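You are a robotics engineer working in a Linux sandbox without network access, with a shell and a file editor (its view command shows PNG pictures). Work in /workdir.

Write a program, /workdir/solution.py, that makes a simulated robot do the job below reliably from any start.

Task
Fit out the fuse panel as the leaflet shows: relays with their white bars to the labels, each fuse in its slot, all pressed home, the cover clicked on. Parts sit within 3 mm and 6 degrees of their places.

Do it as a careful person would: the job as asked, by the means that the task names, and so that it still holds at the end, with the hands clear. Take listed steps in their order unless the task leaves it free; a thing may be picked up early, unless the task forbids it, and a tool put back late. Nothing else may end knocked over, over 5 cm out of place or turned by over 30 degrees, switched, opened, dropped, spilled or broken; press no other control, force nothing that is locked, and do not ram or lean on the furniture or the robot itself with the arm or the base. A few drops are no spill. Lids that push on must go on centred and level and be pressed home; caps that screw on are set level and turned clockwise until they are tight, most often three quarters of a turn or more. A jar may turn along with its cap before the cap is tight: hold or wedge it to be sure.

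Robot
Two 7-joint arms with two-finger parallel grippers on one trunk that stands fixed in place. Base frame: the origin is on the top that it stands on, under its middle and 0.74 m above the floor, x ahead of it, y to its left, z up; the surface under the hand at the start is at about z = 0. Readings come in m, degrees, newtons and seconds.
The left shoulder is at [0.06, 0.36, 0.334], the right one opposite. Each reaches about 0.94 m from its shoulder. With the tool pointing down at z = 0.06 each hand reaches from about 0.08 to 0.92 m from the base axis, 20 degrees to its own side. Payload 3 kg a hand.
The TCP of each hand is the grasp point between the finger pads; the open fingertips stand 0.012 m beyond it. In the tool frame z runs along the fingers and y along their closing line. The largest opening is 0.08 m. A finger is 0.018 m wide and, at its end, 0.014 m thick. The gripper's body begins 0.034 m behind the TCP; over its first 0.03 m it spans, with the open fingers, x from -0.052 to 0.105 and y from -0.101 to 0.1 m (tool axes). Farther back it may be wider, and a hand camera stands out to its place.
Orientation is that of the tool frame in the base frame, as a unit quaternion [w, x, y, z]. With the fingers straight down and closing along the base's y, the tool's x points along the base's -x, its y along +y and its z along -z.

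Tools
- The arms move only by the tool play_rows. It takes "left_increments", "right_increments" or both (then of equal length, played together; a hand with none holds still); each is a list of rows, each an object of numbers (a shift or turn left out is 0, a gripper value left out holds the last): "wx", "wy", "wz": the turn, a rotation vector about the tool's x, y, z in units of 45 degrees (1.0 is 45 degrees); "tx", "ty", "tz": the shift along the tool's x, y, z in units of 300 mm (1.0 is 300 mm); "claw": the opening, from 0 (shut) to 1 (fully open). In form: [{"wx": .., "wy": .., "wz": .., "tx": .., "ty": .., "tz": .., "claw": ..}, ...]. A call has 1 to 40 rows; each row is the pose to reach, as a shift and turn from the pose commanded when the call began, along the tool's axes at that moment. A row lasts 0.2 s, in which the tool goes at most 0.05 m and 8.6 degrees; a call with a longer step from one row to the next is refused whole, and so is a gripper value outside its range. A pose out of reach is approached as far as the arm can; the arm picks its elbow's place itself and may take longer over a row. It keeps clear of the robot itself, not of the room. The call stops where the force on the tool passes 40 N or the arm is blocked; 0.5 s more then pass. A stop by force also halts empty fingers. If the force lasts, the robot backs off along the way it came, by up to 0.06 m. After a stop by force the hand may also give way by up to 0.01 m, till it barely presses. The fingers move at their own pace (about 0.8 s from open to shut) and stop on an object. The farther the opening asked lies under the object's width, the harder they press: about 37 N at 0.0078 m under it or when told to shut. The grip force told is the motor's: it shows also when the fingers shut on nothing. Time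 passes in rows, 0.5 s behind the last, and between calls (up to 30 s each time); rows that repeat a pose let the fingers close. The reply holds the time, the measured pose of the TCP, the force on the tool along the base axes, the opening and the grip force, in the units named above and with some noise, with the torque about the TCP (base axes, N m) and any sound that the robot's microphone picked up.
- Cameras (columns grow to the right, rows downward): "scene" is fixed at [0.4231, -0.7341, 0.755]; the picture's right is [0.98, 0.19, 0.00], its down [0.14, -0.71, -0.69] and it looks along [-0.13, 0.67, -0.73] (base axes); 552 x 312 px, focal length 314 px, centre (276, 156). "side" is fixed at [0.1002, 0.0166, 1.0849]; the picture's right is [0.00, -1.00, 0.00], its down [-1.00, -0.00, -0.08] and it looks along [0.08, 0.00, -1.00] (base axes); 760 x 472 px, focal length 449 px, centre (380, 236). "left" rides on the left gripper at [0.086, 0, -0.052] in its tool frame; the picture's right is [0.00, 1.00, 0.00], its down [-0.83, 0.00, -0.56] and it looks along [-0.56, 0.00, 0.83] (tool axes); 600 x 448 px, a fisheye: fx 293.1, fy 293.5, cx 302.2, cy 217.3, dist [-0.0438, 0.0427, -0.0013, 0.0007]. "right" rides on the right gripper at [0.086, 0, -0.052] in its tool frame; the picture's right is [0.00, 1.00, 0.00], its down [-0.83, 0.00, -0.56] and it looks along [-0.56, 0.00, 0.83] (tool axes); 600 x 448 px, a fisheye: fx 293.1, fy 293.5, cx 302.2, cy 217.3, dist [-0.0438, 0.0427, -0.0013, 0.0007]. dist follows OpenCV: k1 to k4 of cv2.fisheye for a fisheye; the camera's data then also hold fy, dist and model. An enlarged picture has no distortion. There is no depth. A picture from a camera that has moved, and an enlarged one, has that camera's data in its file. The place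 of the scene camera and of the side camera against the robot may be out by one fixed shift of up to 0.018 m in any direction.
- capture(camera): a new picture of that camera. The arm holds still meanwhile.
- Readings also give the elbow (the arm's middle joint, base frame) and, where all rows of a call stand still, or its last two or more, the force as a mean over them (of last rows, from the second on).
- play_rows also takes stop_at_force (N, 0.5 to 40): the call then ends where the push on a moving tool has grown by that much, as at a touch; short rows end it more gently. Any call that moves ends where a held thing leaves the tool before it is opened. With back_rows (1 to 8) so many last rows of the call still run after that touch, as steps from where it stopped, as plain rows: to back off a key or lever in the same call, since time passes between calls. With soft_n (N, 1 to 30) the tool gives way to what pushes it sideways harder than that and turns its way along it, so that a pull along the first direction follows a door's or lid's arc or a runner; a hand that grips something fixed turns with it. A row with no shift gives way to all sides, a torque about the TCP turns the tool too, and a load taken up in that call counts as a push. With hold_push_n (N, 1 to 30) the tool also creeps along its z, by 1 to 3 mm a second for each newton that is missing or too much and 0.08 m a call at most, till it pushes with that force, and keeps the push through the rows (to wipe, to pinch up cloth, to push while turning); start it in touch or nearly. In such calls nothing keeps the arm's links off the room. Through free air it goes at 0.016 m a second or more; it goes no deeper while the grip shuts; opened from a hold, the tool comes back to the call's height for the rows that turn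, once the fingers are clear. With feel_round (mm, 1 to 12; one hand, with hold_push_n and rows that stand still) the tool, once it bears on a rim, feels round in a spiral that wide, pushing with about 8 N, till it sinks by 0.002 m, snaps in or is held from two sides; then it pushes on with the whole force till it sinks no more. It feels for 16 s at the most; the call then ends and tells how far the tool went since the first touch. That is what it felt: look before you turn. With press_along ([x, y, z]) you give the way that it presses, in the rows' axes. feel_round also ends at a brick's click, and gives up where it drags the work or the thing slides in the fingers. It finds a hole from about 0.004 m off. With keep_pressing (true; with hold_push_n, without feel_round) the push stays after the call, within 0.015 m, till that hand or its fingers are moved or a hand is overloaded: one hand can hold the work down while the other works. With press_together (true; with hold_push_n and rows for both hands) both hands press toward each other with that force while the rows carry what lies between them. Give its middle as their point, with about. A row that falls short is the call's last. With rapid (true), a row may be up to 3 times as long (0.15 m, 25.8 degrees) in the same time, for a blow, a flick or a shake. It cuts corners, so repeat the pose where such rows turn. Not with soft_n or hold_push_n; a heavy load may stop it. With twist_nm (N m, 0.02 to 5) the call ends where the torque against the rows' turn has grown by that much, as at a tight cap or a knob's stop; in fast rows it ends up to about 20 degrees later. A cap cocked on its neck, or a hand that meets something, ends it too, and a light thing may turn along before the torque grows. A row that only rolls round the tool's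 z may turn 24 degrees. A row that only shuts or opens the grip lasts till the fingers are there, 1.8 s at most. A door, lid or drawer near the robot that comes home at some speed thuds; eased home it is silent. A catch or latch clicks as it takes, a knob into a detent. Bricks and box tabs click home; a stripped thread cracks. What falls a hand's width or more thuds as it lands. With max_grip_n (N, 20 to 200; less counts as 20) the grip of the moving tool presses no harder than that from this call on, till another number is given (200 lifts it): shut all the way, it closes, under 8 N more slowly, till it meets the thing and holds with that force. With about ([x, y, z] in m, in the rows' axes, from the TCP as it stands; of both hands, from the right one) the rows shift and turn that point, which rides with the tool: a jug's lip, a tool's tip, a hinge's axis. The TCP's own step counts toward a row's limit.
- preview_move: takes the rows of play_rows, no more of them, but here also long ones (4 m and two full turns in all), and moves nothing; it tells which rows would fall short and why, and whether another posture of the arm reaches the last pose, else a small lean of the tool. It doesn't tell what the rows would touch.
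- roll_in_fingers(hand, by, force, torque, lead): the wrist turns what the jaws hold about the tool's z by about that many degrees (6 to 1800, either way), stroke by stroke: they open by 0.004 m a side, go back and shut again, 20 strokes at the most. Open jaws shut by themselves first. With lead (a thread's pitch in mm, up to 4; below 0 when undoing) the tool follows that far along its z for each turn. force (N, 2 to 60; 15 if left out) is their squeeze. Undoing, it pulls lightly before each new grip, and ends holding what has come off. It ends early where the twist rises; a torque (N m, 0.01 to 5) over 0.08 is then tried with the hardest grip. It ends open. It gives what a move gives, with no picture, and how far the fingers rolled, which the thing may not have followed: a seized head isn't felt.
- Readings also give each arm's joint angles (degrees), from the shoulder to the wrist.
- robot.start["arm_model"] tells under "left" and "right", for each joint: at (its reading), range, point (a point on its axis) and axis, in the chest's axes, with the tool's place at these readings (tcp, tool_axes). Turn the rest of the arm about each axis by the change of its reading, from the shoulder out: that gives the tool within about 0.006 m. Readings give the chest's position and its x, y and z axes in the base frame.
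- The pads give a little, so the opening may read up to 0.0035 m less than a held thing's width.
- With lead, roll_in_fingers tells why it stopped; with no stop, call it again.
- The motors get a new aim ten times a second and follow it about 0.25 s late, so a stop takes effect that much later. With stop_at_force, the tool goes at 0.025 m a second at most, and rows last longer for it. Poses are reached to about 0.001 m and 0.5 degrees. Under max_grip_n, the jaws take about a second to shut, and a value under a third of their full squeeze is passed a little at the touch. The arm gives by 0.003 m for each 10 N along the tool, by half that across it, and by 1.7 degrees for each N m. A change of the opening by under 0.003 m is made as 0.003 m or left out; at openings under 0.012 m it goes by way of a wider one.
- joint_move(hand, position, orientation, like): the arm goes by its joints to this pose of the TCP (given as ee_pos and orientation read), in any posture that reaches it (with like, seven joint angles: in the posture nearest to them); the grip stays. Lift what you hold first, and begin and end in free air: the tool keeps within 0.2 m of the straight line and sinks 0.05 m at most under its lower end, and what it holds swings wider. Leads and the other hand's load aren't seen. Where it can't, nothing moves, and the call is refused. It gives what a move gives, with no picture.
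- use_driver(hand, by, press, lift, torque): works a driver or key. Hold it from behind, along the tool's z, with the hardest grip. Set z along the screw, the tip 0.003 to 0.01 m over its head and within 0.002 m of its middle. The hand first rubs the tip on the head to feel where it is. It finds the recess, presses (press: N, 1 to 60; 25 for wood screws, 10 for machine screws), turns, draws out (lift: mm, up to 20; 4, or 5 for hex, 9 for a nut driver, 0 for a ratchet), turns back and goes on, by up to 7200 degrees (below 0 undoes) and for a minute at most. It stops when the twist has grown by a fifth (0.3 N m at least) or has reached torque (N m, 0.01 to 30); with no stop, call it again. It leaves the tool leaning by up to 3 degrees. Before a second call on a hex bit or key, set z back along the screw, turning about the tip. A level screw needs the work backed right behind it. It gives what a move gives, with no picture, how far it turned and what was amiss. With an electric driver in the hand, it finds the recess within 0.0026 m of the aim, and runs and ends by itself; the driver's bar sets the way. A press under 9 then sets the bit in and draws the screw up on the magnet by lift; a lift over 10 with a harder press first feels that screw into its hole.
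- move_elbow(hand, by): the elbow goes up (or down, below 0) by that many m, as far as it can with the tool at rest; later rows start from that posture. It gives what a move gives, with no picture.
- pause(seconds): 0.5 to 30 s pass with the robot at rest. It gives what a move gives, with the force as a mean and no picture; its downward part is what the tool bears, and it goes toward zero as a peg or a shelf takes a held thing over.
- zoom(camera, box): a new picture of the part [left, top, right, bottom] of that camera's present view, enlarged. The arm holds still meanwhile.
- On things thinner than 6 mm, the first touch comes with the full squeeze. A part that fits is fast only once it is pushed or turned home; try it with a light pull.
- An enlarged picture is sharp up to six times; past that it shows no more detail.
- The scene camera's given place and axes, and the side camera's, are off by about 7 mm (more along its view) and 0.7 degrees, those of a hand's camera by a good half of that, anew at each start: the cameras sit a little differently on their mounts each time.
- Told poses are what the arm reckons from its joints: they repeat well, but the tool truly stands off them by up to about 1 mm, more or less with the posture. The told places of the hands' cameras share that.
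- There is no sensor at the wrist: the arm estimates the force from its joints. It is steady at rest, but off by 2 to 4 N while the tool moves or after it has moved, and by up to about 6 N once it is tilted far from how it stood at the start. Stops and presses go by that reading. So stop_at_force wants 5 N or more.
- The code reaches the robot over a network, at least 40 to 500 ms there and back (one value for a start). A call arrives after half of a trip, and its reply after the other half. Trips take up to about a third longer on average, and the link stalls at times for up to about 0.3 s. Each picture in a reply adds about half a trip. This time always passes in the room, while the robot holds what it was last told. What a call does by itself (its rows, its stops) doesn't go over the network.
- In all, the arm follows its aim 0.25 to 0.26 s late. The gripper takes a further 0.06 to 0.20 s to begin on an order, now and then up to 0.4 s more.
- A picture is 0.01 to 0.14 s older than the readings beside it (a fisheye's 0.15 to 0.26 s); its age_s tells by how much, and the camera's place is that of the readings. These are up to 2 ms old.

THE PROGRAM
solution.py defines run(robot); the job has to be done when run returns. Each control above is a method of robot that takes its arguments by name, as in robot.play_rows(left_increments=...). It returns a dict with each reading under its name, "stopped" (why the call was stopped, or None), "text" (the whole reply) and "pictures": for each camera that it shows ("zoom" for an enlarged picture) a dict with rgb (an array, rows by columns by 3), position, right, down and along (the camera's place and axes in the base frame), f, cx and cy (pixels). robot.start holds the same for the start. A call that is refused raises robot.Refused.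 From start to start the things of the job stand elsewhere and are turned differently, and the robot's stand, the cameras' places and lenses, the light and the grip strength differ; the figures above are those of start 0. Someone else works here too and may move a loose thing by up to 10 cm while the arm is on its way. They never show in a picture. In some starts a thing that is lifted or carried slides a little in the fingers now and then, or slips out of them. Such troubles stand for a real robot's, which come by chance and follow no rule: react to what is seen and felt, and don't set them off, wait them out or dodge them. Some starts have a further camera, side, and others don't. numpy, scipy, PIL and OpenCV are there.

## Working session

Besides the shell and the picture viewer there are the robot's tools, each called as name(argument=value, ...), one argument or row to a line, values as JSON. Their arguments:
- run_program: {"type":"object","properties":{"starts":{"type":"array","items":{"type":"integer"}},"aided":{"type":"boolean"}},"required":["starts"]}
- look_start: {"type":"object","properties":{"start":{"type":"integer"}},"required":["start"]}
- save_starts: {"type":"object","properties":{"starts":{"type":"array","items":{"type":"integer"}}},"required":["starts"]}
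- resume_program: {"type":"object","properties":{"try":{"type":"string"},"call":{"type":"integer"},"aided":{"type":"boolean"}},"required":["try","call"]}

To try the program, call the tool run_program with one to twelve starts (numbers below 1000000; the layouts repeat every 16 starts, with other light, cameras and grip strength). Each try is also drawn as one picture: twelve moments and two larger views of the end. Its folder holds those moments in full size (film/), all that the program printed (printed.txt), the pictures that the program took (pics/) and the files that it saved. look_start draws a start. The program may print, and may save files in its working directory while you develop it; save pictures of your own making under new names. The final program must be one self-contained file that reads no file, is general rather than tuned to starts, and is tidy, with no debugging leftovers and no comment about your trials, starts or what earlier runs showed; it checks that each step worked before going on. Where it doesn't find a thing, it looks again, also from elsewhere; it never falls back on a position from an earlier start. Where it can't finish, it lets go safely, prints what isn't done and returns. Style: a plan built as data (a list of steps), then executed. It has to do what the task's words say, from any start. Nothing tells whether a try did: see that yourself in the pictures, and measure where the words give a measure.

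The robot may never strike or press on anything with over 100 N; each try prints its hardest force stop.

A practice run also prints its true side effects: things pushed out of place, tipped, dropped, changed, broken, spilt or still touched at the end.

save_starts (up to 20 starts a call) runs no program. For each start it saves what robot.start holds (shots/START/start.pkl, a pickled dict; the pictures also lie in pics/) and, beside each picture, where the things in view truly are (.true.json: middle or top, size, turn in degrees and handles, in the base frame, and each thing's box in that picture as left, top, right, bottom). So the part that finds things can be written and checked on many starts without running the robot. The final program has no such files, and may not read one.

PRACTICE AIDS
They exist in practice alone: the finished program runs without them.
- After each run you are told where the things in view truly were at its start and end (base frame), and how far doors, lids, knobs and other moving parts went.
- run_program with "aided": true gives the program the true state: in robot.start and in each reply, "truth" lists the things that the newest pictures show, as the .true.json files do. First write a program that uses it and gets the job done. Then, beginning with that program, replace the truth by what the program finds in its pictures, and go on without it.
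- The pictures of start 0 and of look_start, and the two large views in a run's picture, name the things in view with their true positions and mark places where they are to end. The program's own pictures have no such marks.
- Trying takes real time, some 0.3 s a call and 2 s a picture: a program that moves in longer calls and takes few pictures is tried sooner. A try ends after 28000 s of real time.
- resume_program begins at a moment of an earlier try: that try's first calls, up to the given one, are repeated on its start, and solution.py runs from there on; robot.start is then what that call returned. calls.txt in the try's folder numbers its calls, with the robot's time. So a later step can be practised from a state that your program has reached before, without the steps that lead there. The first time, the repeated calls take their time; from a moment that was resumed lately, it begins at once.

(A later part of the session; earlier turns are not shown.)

```bash
cd /workdir; ls; wc -l src/*; cat src/60*
```

```text
dev
pics
runs
shots
solution.py
src
src_013
src_024
start0
v
    31 src/00_head.py
   122 src/10_geom.py
   121 src/20_robot.py
   196 src/30_see.py
   143 src/35_things.py
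   129 src/37_chart.py
   268 src/40_rig.py
   110 src/45_grasp.py
   382 src/50_scene.py
   647 src/60_job.py
  2149 total
# ---------------------------------------------------------------- doing the job

HOLDER_SPOTS = [(x * MM, y * MM, 0) for y in (0, 56, -56) for x in (12, -55)]
HANDLE_GRIPS = [(cost, tool_down((0, 0, tip_drop(tilt) + 1.8 * MM), yaw, tilt)) for yaw in (0, 180)
                for cost, tilt in ((0, 15), (0.15, 0), (0.3, 30), (0.5, -15), (1, 45), (1, -25))]
COVER_SEATS = [COVER_SEAT @ turn("z", yaw) for yaw in (90, -90)]
COVER_BALLS = np.array([(x, y, -21, 26) for x in np.linspace(-82, 82, 5) for y in (-40, 0, 40)]) * MM
PART_BALLS = np.array([[0, 0, -5, 25]]) * MM
NUDGES = np.array([(0, 0, 0), (0, 0, 0), (0, 1, 0), (0, -1, 0), (1, 0, 0), (-1, 0, 0)]) * 0.8 * MM
HOVER, OVER_PANEL = 0.095, 0.075
TOUCH = 7
HARD = 3

# What a hand holds (a part, or None for the cover), its pose in the tool frame, and how it is held.
Hold = namedtuple("Hold", "hand part pose way")
ANYHOW, BY_SIDE, BY_HEAD = range(3)


def cheapest(ways):
    """The way with the least cost, which is its first item; None if there is no possible one."""
    return min((way for way in ways if np.isfinite(way[0])), key=lambda way: way[0], default=None)


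class Job:
    """The steps of the job. Each may be called again after it has raised Trouble."""

    def __init__(self, robot):
        self.scene = Scene(robot)
        self.rig = self.scene.rig
        self.hold, self.troubles_with_hold = None, 0
        self.meeting = None
        self.cover_clicked = False

    # ---- looking round

    def draw_back(self):
        for hand in HANDS:
            x, _, z = self.rig.aim[hand][:3, 3]
            self.rig.slide(hand, raised(self.rig.aim[hand], max(0.36 - z, 0)), 0.045)
            self.rig.slide(hand, shift(min(0.42 - x, 0)) @ self.rig.aim[hand], 0.045)

    def survey(self):
        self.scene.survey()
        self.scene.find_parts(self.scene.survey_views, 12)

    # ---- holding

    def take_hold(self, hold):
        """Note what is held, so that the arm's ways leave room for it."""
        self.hold = hold
        self.rig.load = {hand: np.zeros((0, 4)) for hand in HANDS}
        if hold is not None:
            balls = COVER_BALLS if hold.part is None else PART_BALLS
            self.rig.load[hold.hand] = np.c_[apply(hold.pose, balls[:, :3]), balls[:, 3]]

    def drop_hold(self):
        """Note that the hand is empty, and where its load was last."""
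        self.scene.lost_at = self.rig.pose(self.hold.hand) @ self.hold.pose
        self.take_hold(None)

    def check_hold(self):
        hand, part, _, _ = self.hold
        if self.rig.opening(hand) < 4 * MM:
            self.drop_hold()
            raise Trouble(f"{part or 'the cover'} is not in the {hand} hand")

    def measure_hold(self):
        hand, part, held, _ = self.hold
        self.check_hold()
        self.take_hold(self.hold._replace(pose=self.scene.part_in_hand(hand, part.kind, held)))
        return self.hold.pose

    def carry(self, poses):
        self.check_hold()
        try:
            self.rig.travel(self.hold.hand, poses)
        finally:
            self.check_hold()

    def let_go(self):
        self.rig.grip(self.hold.hand, self.rig.opening(self.hold.hand) + 9 * MM)
        self.drop_hold()

    def effort_down(self, hand, tool, height=HOVER):
        return self.rig.effort(hand, [raised(tool, height), tool])

    def take(self, hand, tool, part, pose, way):
        """From above, grip the thing that rests at `pose`, and lift it."""
        rig, scene = self.rig, self.scene
        try:
            rig.slide(hand, raised(tool, max(0.066 - tool[2, 3] + FINGERTIP, 0.02)), 0.02)
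            rig.slide(hand, tool, 0.005, hold=1, stop_at_force=TOUCH)
            if norm(rig.pose(hand)[:3, 3] - tool[:3, 3]) > 2.5 * MM:
                raise Trouble(f"the fingers were stopped short of {part or 'the cover'}")
            rig.grip(hand, 0)
            DEBUG("picked", None, (hand, rig.opening(hand)))
            held = inv(rig.pose(hand)) @ pose
            if part is None:
                scene.cover = None
            else:
                scene.loose.remove(part)
                across = apply(held, part.kind.corners)[:, 1]
                held = shift(y=-(across.max() + across.min()) / 2) @ held
            self.take_hold(Hold(hand, part, held, way))
            self.troubles_with_hold = 0
        finally:
            rig.slide(hand, raised(tool, HOVER), 0.014)
        self.check_hold()

    # ---- choosing a hand and a grasp

    def seats(self, kind, slot, held):
        """The tool's poses that have a part, held at `held`, home in its slot."""
        return [self.scene.panel @ slot @ kind.seat @ way @ inv(held) for way in kind.turns]

    def best_seat(self, hand, kind, slot, held):
        """The cost and index of the easiest of those poses; the camera should look over empty slots."""
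        costs = []
        for tool in self.seats(kind, slot, held):
            behind = apply(tool, [23 * MM, 0, 13 * MM])
            taken = any(norm(part.pose[:3, 3] - behind) < 10 * MM for part in self.scene.seated)
            costs.append(self.effort_down(hand, tool, OVER_PANEL) + 0.4 * taken)
        return min(costs), int(np.argmin(costs))

    def ways_to_pass(self, part, slot):
        """The costs, hands and grasps that easily take a part straight to the other hand."""
        for grasp in grasps(part, self.scene.boxes(part), True)[:1]:
            held = inv(head_grasp(inv(grasp.tool) @ part.pose, 90 * part.pinched))
            seating = {hand: self.best_seat(OTHER[hand], part.kind, slot, held)[0] for hand in HANDS}
            for hand in HANDS:
                taking = grasp.cost + part.setbacks[hand, BY_SIDE] + self.effort_down(hand, grasp.tool)
                if grasp.cost < 1.2 and taking < 2.5 and seating[hand] <= min(seating.values()) + 1.2:
                    yield taking + seating[hand], part, hand, grasp

    def way_to_lift(self, part, more_boxes=()):
        """The cost, hand and grasp for taking a part up anyhow."""
        ways, tried = [], []
        doubt = MM * sum(part.setbacks[hand, ANYHOW] for hand in HANDS)
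        boxes = [*self.scene.boxes(part), *more_boxes]
        for grasp in grasps(part, grown(boxes, min(doubt, 1.4 * MM)), False) or grasps(part, boxes, False):
            if len(tried) > 14 or any(grasp.cost > way[0] for way in ways):
                break
            if not any(np.allclose(grasp.tool[:3, :3], other, atol=0.01) for other in tried):
                tried.append(grasp.tool[:3, :3])
                ways += [(grasp.cost + self.effort_down(hand, grasp.tool) + part.setbacks[hand, ANYHOW], hand, grasp)
                         for hand in HANDS]
        return cheapest(ways)

    def lifting_cost(self, part, more_boxes=()):
        way = self.way_to_lift(part, more_boxes)
        return np.inf if way is None else way[0]

    def way_to_drag(self, part):
        """The cost, hand, tool's pose, opening and shift for drawing a part away, with that of lifting it there."""
        boxes, start = self.scene.boxes(part), part.pose
        floor = apply(start, part.kind.corners)[:, 2].min()
        starts = [(cost + self.rig.effort(hand, [backed(tool, HOVER), tool]), cost, hand, tool, opening)
                  for cost, tool, opening in touches(part, boxes) for hand in HANDS]
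        ways = []
        for pull in pulls(part, boxes):
            part.pose = shift(*pull) @ start
            lifting = min(self.lifting_cost(part), 9 - 20 * norm(pull)) + 5 * norm(pull)
            part.pose = start
            for least, cost, hand, tool, opening in sorted(starts, key=lambda way: way[0])[:16]:
                path = [backed(tool, HOVER), tool, shift(*pull) @ tool, shift(*pull) @ backed(tool, HOVER)]
                tools = np.vstack([np.linspace(a, b, 12) for a, b in zip(path, path[1:])])
                if all(lifting + least < way[0] for way in ways) and clearance(tools, opening, boxes, floor).min() > MM:
                    ways.append((lifting + cost + self.rig.effort(hand, path), hand, tool, opening, pull))
        return cheapest(ways)

    # ---- picking up and laying down

    def hover(self, part, hand, above, tool, opening):
        """Go above a pose of the tool at a part, and look again; gives the pose that fits what is seen."""
        rig, scene = self.rig, self.scene
        rig.travel(hand, [above, tool])
        rig.grip(hand, opening)
        in_part = inv(part.pose) @ tool
        if not scene.look_again(hand, part):
            scene.loose.remove(part)
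            scene.lost_at = part.pose
            raise Trouble(f"{part} isn't where it was")
        tool, floor = part.pose @ in_part, apply(part.pose, part.kind.corners)[:, 2].min()
        for other in scene.loose:
            if other is not part and clearance(tool[None], opening, other.boxes(), floor)[0] < 5 * MM:
                scene.look_again(hand, other)
        if clearance(tool[None], opening, scene.boxes(part), floor)[0] < 0:
            raise Trouble(f"{part} lies nearer to its neighbours than it seemed")
        return tool

    def pick(self, part, hand, grasp, way):
        part.setbacks[hand, way] += 1
        tool = self.hover(part, hand, raised(grasp.tool, HOVER), grasp.tool, grasp.opening)
        self.take(hand, tool, part, part.pose, way)
        part.setbacks[hand, way] -= 1

    def drag(self, part, hand, tool, opening, pull):
        """Draw a part along, with the fingertips pressed on its top."""
        rig, scene = self.rig, self.scene
        part.drags += 1
        tool = self.hover(part, hand, backed(tool, HOVER), tool, opening)
        rig.slide(hand, backed(raised(tool, 4 * MM), 0.03), 0.02)
        rig.slide(hand, raised(tool, 4 * MM), 0.005, stop_at_force=TOUCH)
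        rig.slide(hand, raised(rig.aim[hand], -6.5 * MM), 0.001, hold=2)
        DEBUG("drag", None, (rig.force(hand), rig.pose(hand)[2, 3] - tool[2, 3]))
        rig.slide(hand, shift(*pull) @ rig.aim[hand], 0.004, hold=1, stop_at_force=3 * TOUCH)
        DEBUG("drag", None, (rig.force(hand), rig.pose(hand)[:3, 3] - tool[:3, 3]))
        rig.slide(hand, backed(rig.aim[hand], HOVER), 0.014)
        self.find_again(part, part.pose[:3, 3] + pull, hand)

    def find_again(self, part, place, hand):
        """List a part anew that this hand has left at that place."""
        scene = self.scene
        scene.loose = [other for other in scene.loose if other is not part]
        found = scene.identify(self.rig.look(hand, place, 0.045), place, [part.kind], 14 * MM)
        if found is None:
            scene.lost_at = shift(*place)
            raise Trouble(f"{part} isn't seen where it was left")
        part.pose, part.setbacks = found.pose, Counter()
        scene.loose.append(part)

    def poses_to_lay_a_part(self):
        """The tool's poses that have the held part lying on a free spot of the holder, the best first."""
        hand, part, held, _ = self.hold
        opening = self.rig.opening(hand) + 9 * MM
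        spots = [spot for spot in apply(self.scene.holder, HOLDER_SPOTS)
                 if all(norm(other.pose[:2, 3] - spot[:2]) > 0.052 for other in self.scene.loose)]
        for (_, tilt), spot, yaw in itertools.product(laying_tilts(part.kind, held)[:12], spots,
                                                      (90 * SIDE[hand], -90 * SIDE[hand], 180)):
            R = tool_down((0, 0, 0), 0, tilt) @ rotation_of(held)
            tool = part.kind.resting(spot, HOLDER_TOP, spun(R, yaw - heading(-R[:3, 2]))) @ inv(held)
            tool = raised(tool, max(0.3 * MM, HOLDER_TOP + MM - apply(tool, finger_points(opening))[:, 2].min()))
            if clearance(tool[None], opening, self.scene.boxes(), HOLDER_TOP)[0] > 3 * MM:
                yield tool

    def lay_down(self):
        """Lay what is held on the holder: a part on its side, the cover on its rim."""
        rig, scene = self.rig, self.scene
        hand, part, held, _ = self.hold
        tools = (self.poses_to_lay_a_part() if part else
                 [raised(scene.holder, COVER_TOP - MM) @ turn("z", yaw) @ inv(held) for yaw in (90, -90, 0, 180)])
        tool = next((tool for tool in tools if self.effort_down(hand, tool) < 2), None)
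        if tool is None:
            raise Trouble("there is no room on the holder")
        self.carry([raised(tool, HOVER), tool])
        try:
            rig.slide(hand, raised(tool, 0.025), 0.02)
            rig.slide(hand, tool, 0.003, hold=1, stop_at_force=TOUCH)
            self.check_hold()
            self.let_go()
        finally:
            rig.slide(hand, raised(tool, HOVER), 0.02)
        if part:
            self.find_again(part, (tool @ held)[:3, 3], hand)

    def free(self, part):
        """Lay a part on the holder; where that is hard, move a neighbour there or draw the part into the open."""
        way = self.way_to_lift(part)
        if way is None or way[0] > HARD:
            for other in self.scene.loose:
                close = other is not part and norm(other.pose[:3, 3] - part.pose[:3, 3]) < 0.06
                other_way = close and self.way_to_lift(other)
                if other_way and other_way[0] <= HARD:
                    part, way = other, other_way
                    break
            else:
                dragging = self.way_to_drag(part)
                if dragging and (way is None or dragging[0] + 1 + 2 * part.drags < way[0]):
                    DEBUG("restage", None, ("the DRA " + str(part)[4:], dragging[1], dragging[0], dragging[4], way and way[0], dragging[3]))
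                    return self.drag(part, *dragging[1:])
        if way is None:
            raise Trouble(f"{part} can't be taken")
        DEBUG("restage", None, (str(part), way[1], way[0], way[2].cost))
        self.pick(part, *way[1:], ANYHOW)
        self.lay_down()

    def clear_the_panels_edge(self):
        """Move the parts that the filled panel would be in the way of."""
        full = placed(self.scene.panel, FULL_PANEL.boxes)

        def hemmed_in(part):
            return (near(full, part.pose[:3, 3], 0.13)
                    and self.lifting_cost(part, full) > max(min(self.lifting_cost(part), HARD) + 0.3, 2))

        if self.hold is not None:
            self.lay_down()
        for _ in range(6):
            self.scene.find_all_parts()
            part = next(filter(hemmed_in, self.scene.loose), None)
            if part is None:
                break
            self.free(part)

    def fetch(self, kind, colour, slot):
        """Take up a part so that it can be passed on; to be pinched, if a hand across its width has no room."""
        across = inv(tool_down((0, 0, 13 * MM), 90))
        tight = kind is FUSE and all(self.best_seat(hand, kind, slot, across)[0] > HARD for hand in HANDS)
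< truncated lines 320-366 >
...her hand takes the part by its head."""
        rig, grasp = self.rig, self.hold_out()
        giver, part, held, _ = self.hold
        taker, width = OTHER[giver], 2 * part.kind.half[int(part.pinched)]
        tool = rig.pose(giver) @ held @ grasp
        rig.grip(taker, width + 13 * MM)
        rig.travel(taker, [backed(tool, 0.07), tool], make_room=False)
        try:
            rig.slide(taker, backed(tool, 0.03), 0.02, hold=1)
            self.check_hold()
            pose, roll = self.scene.part_on_offer(taker, part.kind, tool @ inv(grasp))
            grasp = inv(roll) @ grasp
            tool = pose @ grasp
            rig.slide(taker, tool, 0.005, hold=1, stop_at_force=TOUCH)
            self.check_hold()
            if norm(rig.pose(taker)[:3, 3] - tool[:3, 3]) > 2.5 * MM:
                raise Trouble(f"the {taker} hand was stopped short of {part}")
            if abs(rig.grip(taker, 0) - width) > 3 * MM:
                rig.grip(taker, width + 13 * MM)
                raise Trouble(f"the {taker} hand missed {part}")
        except Trouble:
            rig.slide(taker, backed(tool, 0.1), 0.02)
            raise
        DEBUG("took", None, (rig.opening(taker), rig.force(taker), rig.force(giver)))
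        rig.grip(giver, rig.opening(giver) + 13 * MM)
        self.take_hold(Hold(taker, part, inv(grasp), BY_HEAD))
        rig.slide(giver, backed(rig.aim[giver], 0.1), 0.02)
        self.check_hold()

    # ---- pressing home

    def enter(self, hand, home, travel):
        """Line the tool up above `home`, and lower it a little past where its load enters, `travel` above home.

        Gives the aim for home, making up for what the arm falls short, or None if the load doesn't enter.
        """
        rig, above = self.rig, raised(home, travel + 3 * MM)
        rig.slide(hand, above, 0.006, hold=2)
        self.check_hold()
        off = (above - rig.pose(hand))[:2, 3]
        if not alike(above, rig.pose(hand), 4 * MM, 3):
            raise Trouble(f"the {hand} arm falls short of its place over the panel")
        if norm(off) > 0.25 * MM:
            home = shift(*off) @ home
            rig.slide(hand, shift(*off) @ above, hold=2)
        rig.slide(hand, raised(home, travel - 5.5 * MM), 0.002, hold=2)
        self.check_hold()
        depth = home[2, 3] + travel - rig.pose(hand)[2, 3]
        DEBUG("entry", None, (off, depth, rig.force(hand), rig.read["stopped"]))
        return home if depth > 2.2 * MM else None

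    def push(self, hand, home, step=2 * MM):
        """Push ever harder, by aiming below `home`, until a snap is heard; then ease off. Tells whether it was."""
        rig, snaps = self.rig, self.rig.snaps
        for beyond in (8.5 * MM, 12 * MM, 16 * MM):
            stopped = rig.slide(hand, raised(home, -beyond), step, hold=3)["stopped"]
            DEBUG("push", None, (rig.force(hand), rig.pose(hand)[2, 3] - home[2, 3], rig.snaps - snaps, stopped))
            if stopped or rig.snaps > snaps:
                break
        rig.slide(hand, raised(home, rig.pose(hand)[2, 3] - home[2, 3]), 0.004)
        return rig.snaps > snaps

    def press_on(self, top):
        """Press with shut fingers on a top that will have this pose when home; tells whether a snap was heard."""
        rig = self.rig
        ways = [(cost, tool_down(raised(top, tip_drop(tilt))[:3, 3], heading(top[:3, 1]) + yaw + more, tilt))
                for cost, yaw, tilt in ((0, 0, 0), (0.5, 90, 0), (1, 0, 20), (1, 0, -20)) for more in (0, 180)]
        way = cheapest((cost + self.effort_down(hand, tool, 0.06), hand, tool) for cost, tool in ways for hand in HANDS)
        if way is None:
            raise Trouble("no hand can press there")
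        _, hand, home = way
        rig.travel(hand, [raised(home, 0.06), home])
        rig.grip(hand, 0)
        rig.slide(hand, raised(home, 15 * MM), 0.015)
        snapped = self.push(hand, home) or self.push(hand, home, 4 * MM)
        rig.slide(hand, raised(home, OVER_PANEL), 0.015)
        return snapped

    def line_up(self, slot, way, nudge):
        """Look at the held part and its slot from just above; the tool's pose that will have it home."""
        hand, part, held, _ = self.hold
        kind = part.kind
        self.rig.slide(hand, raised(self.seats(kind, slot, held)[way], kind.travel + 0.024), 0.015, hold=1)
        held = self.measure_hold()
        tool = self.seats(kind, slot, held)[way]
        boxes = placed(self.scene.panel, PANEL_BOXES) + [other.boxes()[0] for other in self.scene.seated]
        lowest = raised(tool, (kind.travel - 4 * MM) * part.pinched)
        if clearance(lowest[None], self.rig.opening(hand) + 5 * MM, boxes, 0)[0] < 0:
            self.take_hold(self.hold._replace(way=ANYHOW))
            raise Trouble(f"{part} has slid too far in the {hand} hand")
        seen = self.scene.slot_seen(hand, slot, placed(held, kind.shape.boxes))
        return shift(*apply(seen @ kind.seat, kind.tips + nudge) - apply(tool @ held, kind.tips)) @ tool

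    def insert(self, slot):
        """Push the part that is held by its head into its slot, and let go. A pinched one is only started in."""
        rig, scene = self.rig, self.scene
        hand, part, held, _ = self.hold
        kind, seat, snaps = part.kind, scene.panel @ slot @ part.kind.seat, rig.snaps
        _, way = self.best_seat(hand, kind, slot, held)
        tool = self.seats(kind, slot, held)[way]
        self.carry([raised(tool, OVER_PANEL), tool])
        try:
            homes = (self.enter(hand, self.line_up(slot, way, nudge), kind.travel) for nudge in NUDGES)
            home = next((home for home in homes if home is not None), None)
            if home is None:
                raise Trouble(f"{part} doesn't enter its slot")
            if not part.pinched and not self.push(hand, home):
                off = inv(seat) @ rig.pose(hand) @ self.measure_hold()
                if norm(off[:2, 3]) > 3.5 * MM or off[2, 3] > kind.travel - 2.5 * MM:
                    raise Trouble(f"{part} didn't go into its slot")
            self.let_go()
        except Trouble:
            if self.hold is not None and self.hold.way == BY_HEAD and self.troubles_with_hold:
                rig.unreached[hand].append(tool)
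            raise
        finally:
            rig.slide(hand, raised(rig.aim[hand], 0.03), 0.01)
            rig.slide(hand, raised(tool, OVER_PANEL), 0.02)
        height = scene.height_in_slot(rig.look(hand, seat[:3, 3], 0.03), kind, slot)
        if height is None and rig.snaps == snaps:
            raise Trouble(f"{part} isn't seen in its slot")
        part.pose, part.home = seat, rig.snaps > snaps and (height is None or height < 3 * MM)
        scene.seated.append(part)
        scene.lost_at = None

    def press_home(self, part, slot):
        """Press on a part that stands in its slot. It is home if it snaps, or is seen to be low enough."""
        if not self.press_on(part.pose @ shift(z=part.kind.half[2])):
            heights = (self.scene.height_in_slot(view, part.kind, slot)
                       for view in self.scene.close_ups(part.pose[:3, 3], 0.03, 3))
            if not any(height is not None and height < 2.5 * MM for height in heights):
                raise Trouble(f"{part} doesn't go home")
        part.home = True

    def part_in(self, kind, colour, slot):
        """The part in this slot, if any; one that was lost over it may have dropped in."""
        scene, seat = self.scene, self.scene.panel @ slot @ kind.seat
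        part = next((part for part in scene.seated if np.allclose(part.pose, seat)), None)
        if part is None and scene.lost_at is not None and norm((scene.lost_at - seat)[:2, 3]) < 0.02:
            if any(scene.height_in_slot(view, kind, slot) is not None for view in scene.close_ups(seat[:3, 3], 0.04, 2)):
                part, scene.lost_at = Part(kind, seat, colour), None
                scene.seated.append(part)
        return part

    def fit(self, kind, colour, slot):
        if self.hold is not None and self.hold.way == ANYHOW:
            self.lay_down()
        if self.hold is None and self.part_in(kind, colour, slot) is None:
            self.fetch(kind, colour, slot)
        if self.hold is not None:
            if self.hold.way == BY_SIDE:
                self.pass_over()
            self.insert(slot)
        part = self.part_in(kind, colour, slot)
        if not part.home:
            self.press_home(part, slot)

    # ---- the cover

    def cover_seat(self, hand, held):
        """The cost and the cover's pose in the panel's frame for the easier way round."""
        return min(((self.effort_down(hand, self.scene.panel @ seat @ inv(held), OVER_PANEL), seat)
                    for seat in COVER_SEATS), key=lambda way: way[0])

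    def take_the_cover(self, hand, grip):
        rig, scene = self.rig, self.scene
        rig.travel(hand, [raised(scene.cover @ grip, HOVER), scene.cover @ grip])
        rig.grip(hand, 2 * HANDLE[1][1] + 20 * MM)
        scene.lost_at, scene.cover = scene.cover, scene.cover_near(rig.look(hand), scene.cover)
        if scene.cover is None or not alike(scene.cover, scene.lost_at, 0.02, 12):
            raise Trouble("the cover isn't where it was")
        self.take(hand, scene.cover @ grip, None, scene.cover, ANYHOW)

    def fetch_the_cover(self):
        """Take the cover by its handle; by way of the holder where no hand can both take it and put it on."""
        scene = self.scene
        for detour in (3, np.inf):
            scene.locate_the_cover()
            ways = []
            for hand, (cost, grip) in itertools.product(HANDS, HANDLE_GRIPS):
                tool = scene.cover @ grip
                if clearance(tool[None], 0.04, scene.boxes(COVER_BOXES), 0)[0] > 5 * MM:
                    seating = self.cover_seat(hand, inv(grip))[0]
                    ways.append((cost + self.effort_down(hand, tool) + min(seating, detour), seating, hand, grip))
            if cheapest(ways) is None:
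                raise Trouble("the cover can't be taken")
            cost, seating, hand, grip = cheapest(ways)
            DEBUG("direct", None, ("the cov er", hand, cost, np.degrees(np.arcsin(grip[2, 0])), seating))
            self.take_the_cover(hand, grip)
            if seating <= detour:
                return
            self.lay_down()

    def line_up_the_cover(self, seat, height, nudge):
        """Look at the held cover and the panel from this height; the tool's pose that will have it home."""
        hand, _, held, _ = self.hold
        self.rig.slide(hand, raised(self.scene.panel @ seat @ inv(held), height), 0.01, hold=2)
        self.check_hold()
        held, panel = self.scene.cover_over_panel(hand, held)
        self.take_hold(self.hold._replace(pose=held))
        return levelled(panel @ shift(*1.5 * nudge), panel[2, 3]) @ seat @ inv(held)

    def put_the_cover_on(self):
        rig, snaps = self.rig, self.rig.snaps
        hand, _, held, _ = self.hold
        _, seat = self.cover_seat(hand, held)
        tool = self.scene.panel @ seat @ inv(held)
        self.carry([raised(tool, OVER_PANEL), tool])
        try:
            self.line_up_the_cover(seat, 0.045, NUDGES[0])
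            homes = (self.enter(hand, self.line_up_the_cover(seat, 0.016, nudge), COVER_TRAVEL) for nudge in NUDGES)
            home = next((home for home in homes if home is not None), None)
            if home is None:
                raise Trouble("the cover doesn't go over the panel's edge")
            self.push(hand, home)
            self.let_go()
            self.cover_clicked = rig.snaps > snaps
        except Trouble:
            if self.hold is not None and self.troubles_with_hold:
                rig.unreached[hand].append(tool)
            raise
        finally:
            rig.slide(hand, raised(rig.aim[hand], 0.03), 0.01)
            rig.slide(hand, raised(tool, HOVER), 0.02)

    def cover_is_on(self):
        self.scene.locate_the_cover()
        return any(alike(self.scene.cover, self.scene.panel @ seat, 9 * MM, 3) for seat in COVER_SEATS)

    def close(self):
        if self.hold is None and not self.cover_is_on():
            self.fetch_the_cover()
        if self.hold is not None:
            self.put_the_cover_on()
        if not self.cover_is_on():
            raise Trouble("the cover doesn't sit on the panel")
        if not self.cover_clicked:
            self.cover_clicked = self.press_on(self.scene.panel @ COVER_SEATS[0] @ shift(z=2 * HANDLE[1][2]))
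        if not self.cover_clicked:
            self.fetch_the_cover()
            raise Trouble("the cover didn't click")

    # ---- between and after the steps

    def recover(self):
        """After trouble: a thing that has given trouble twice is laid down, to be taken afresh."""
        if self.hold is not None:
            self.rig.call("pause", seconds=0.5)
            self.check_hold()
            self.troubles_with_hold += 1
            self.rig.park(OTHER[self.hold.hand])
            if self.troubles_with_hold > 1:
                self.lay_down()

    def clear_hands(self):
        if not all([self.rig.park(hand) for hand in HANDS]):
            raise Trouble("an arm has no way out")

    def let_go_safely(self):
        """Lay what is held on the holder, or else on what is under it, and take the hands away."""
        if self.hold is not None:
            attempt("lay down", self.lay_down)
        if self.hold is not None:
            hand, above = self.hold.hand, self.rig.aim[self.hold.hand]
            self.rig.slide(hand, raised(above, FINGERTIP - above[2, 3]), 0.01, stop_at_force=TOUCH)
            self.let_go()
            self.rig.slide(hand, above, 0.02)
        self.clear_hands()


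Step = namedtuple("Step", "name action arguments")
PLAN = ([Step("draw the hands back", Job.draw_back, ()),
         Step("find the things", Job.survey, ()),
         Step("clear the panel's edge", Job.clear_the_panels_edge, ())]
        + [Step(f"fit the {colour} {kind.name}", Job.fit, (kind, colour, slot)) for kind, colour, slot in FITTINGS]
        + [Step("put the cover on", Job.close, ()),
           Step("clear the hands", Job.clear_hands, ())])
ATTEMPTS = 20


def attempt(name, action, *arguments):
    """Run an action; tells whether it worked."""
    try:
        action(*arguments)
    except Trouble as trouble:
        DEBUG("trouble", None, f"{name}: {trouble}")
        print(f"{name}: {trouble}")
        return False
    return True


def run(robot):
    job = Job(robot)
    for k, step in enumerate(PLAN):
        DEBUG("step", None, step.name, job)
        for _ in range(ATTEMPTS):
            if attempt(step.name, step.action, job, *step.arguments):
                break
            attempt("recover", job.recover)
        else:
            attempt("let go", job.let_go_safely)
            print("Not done:", "; ".join(left.name for left in PLAN[k:]))
            return
    print("The panel is fitted out and closed.")
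```

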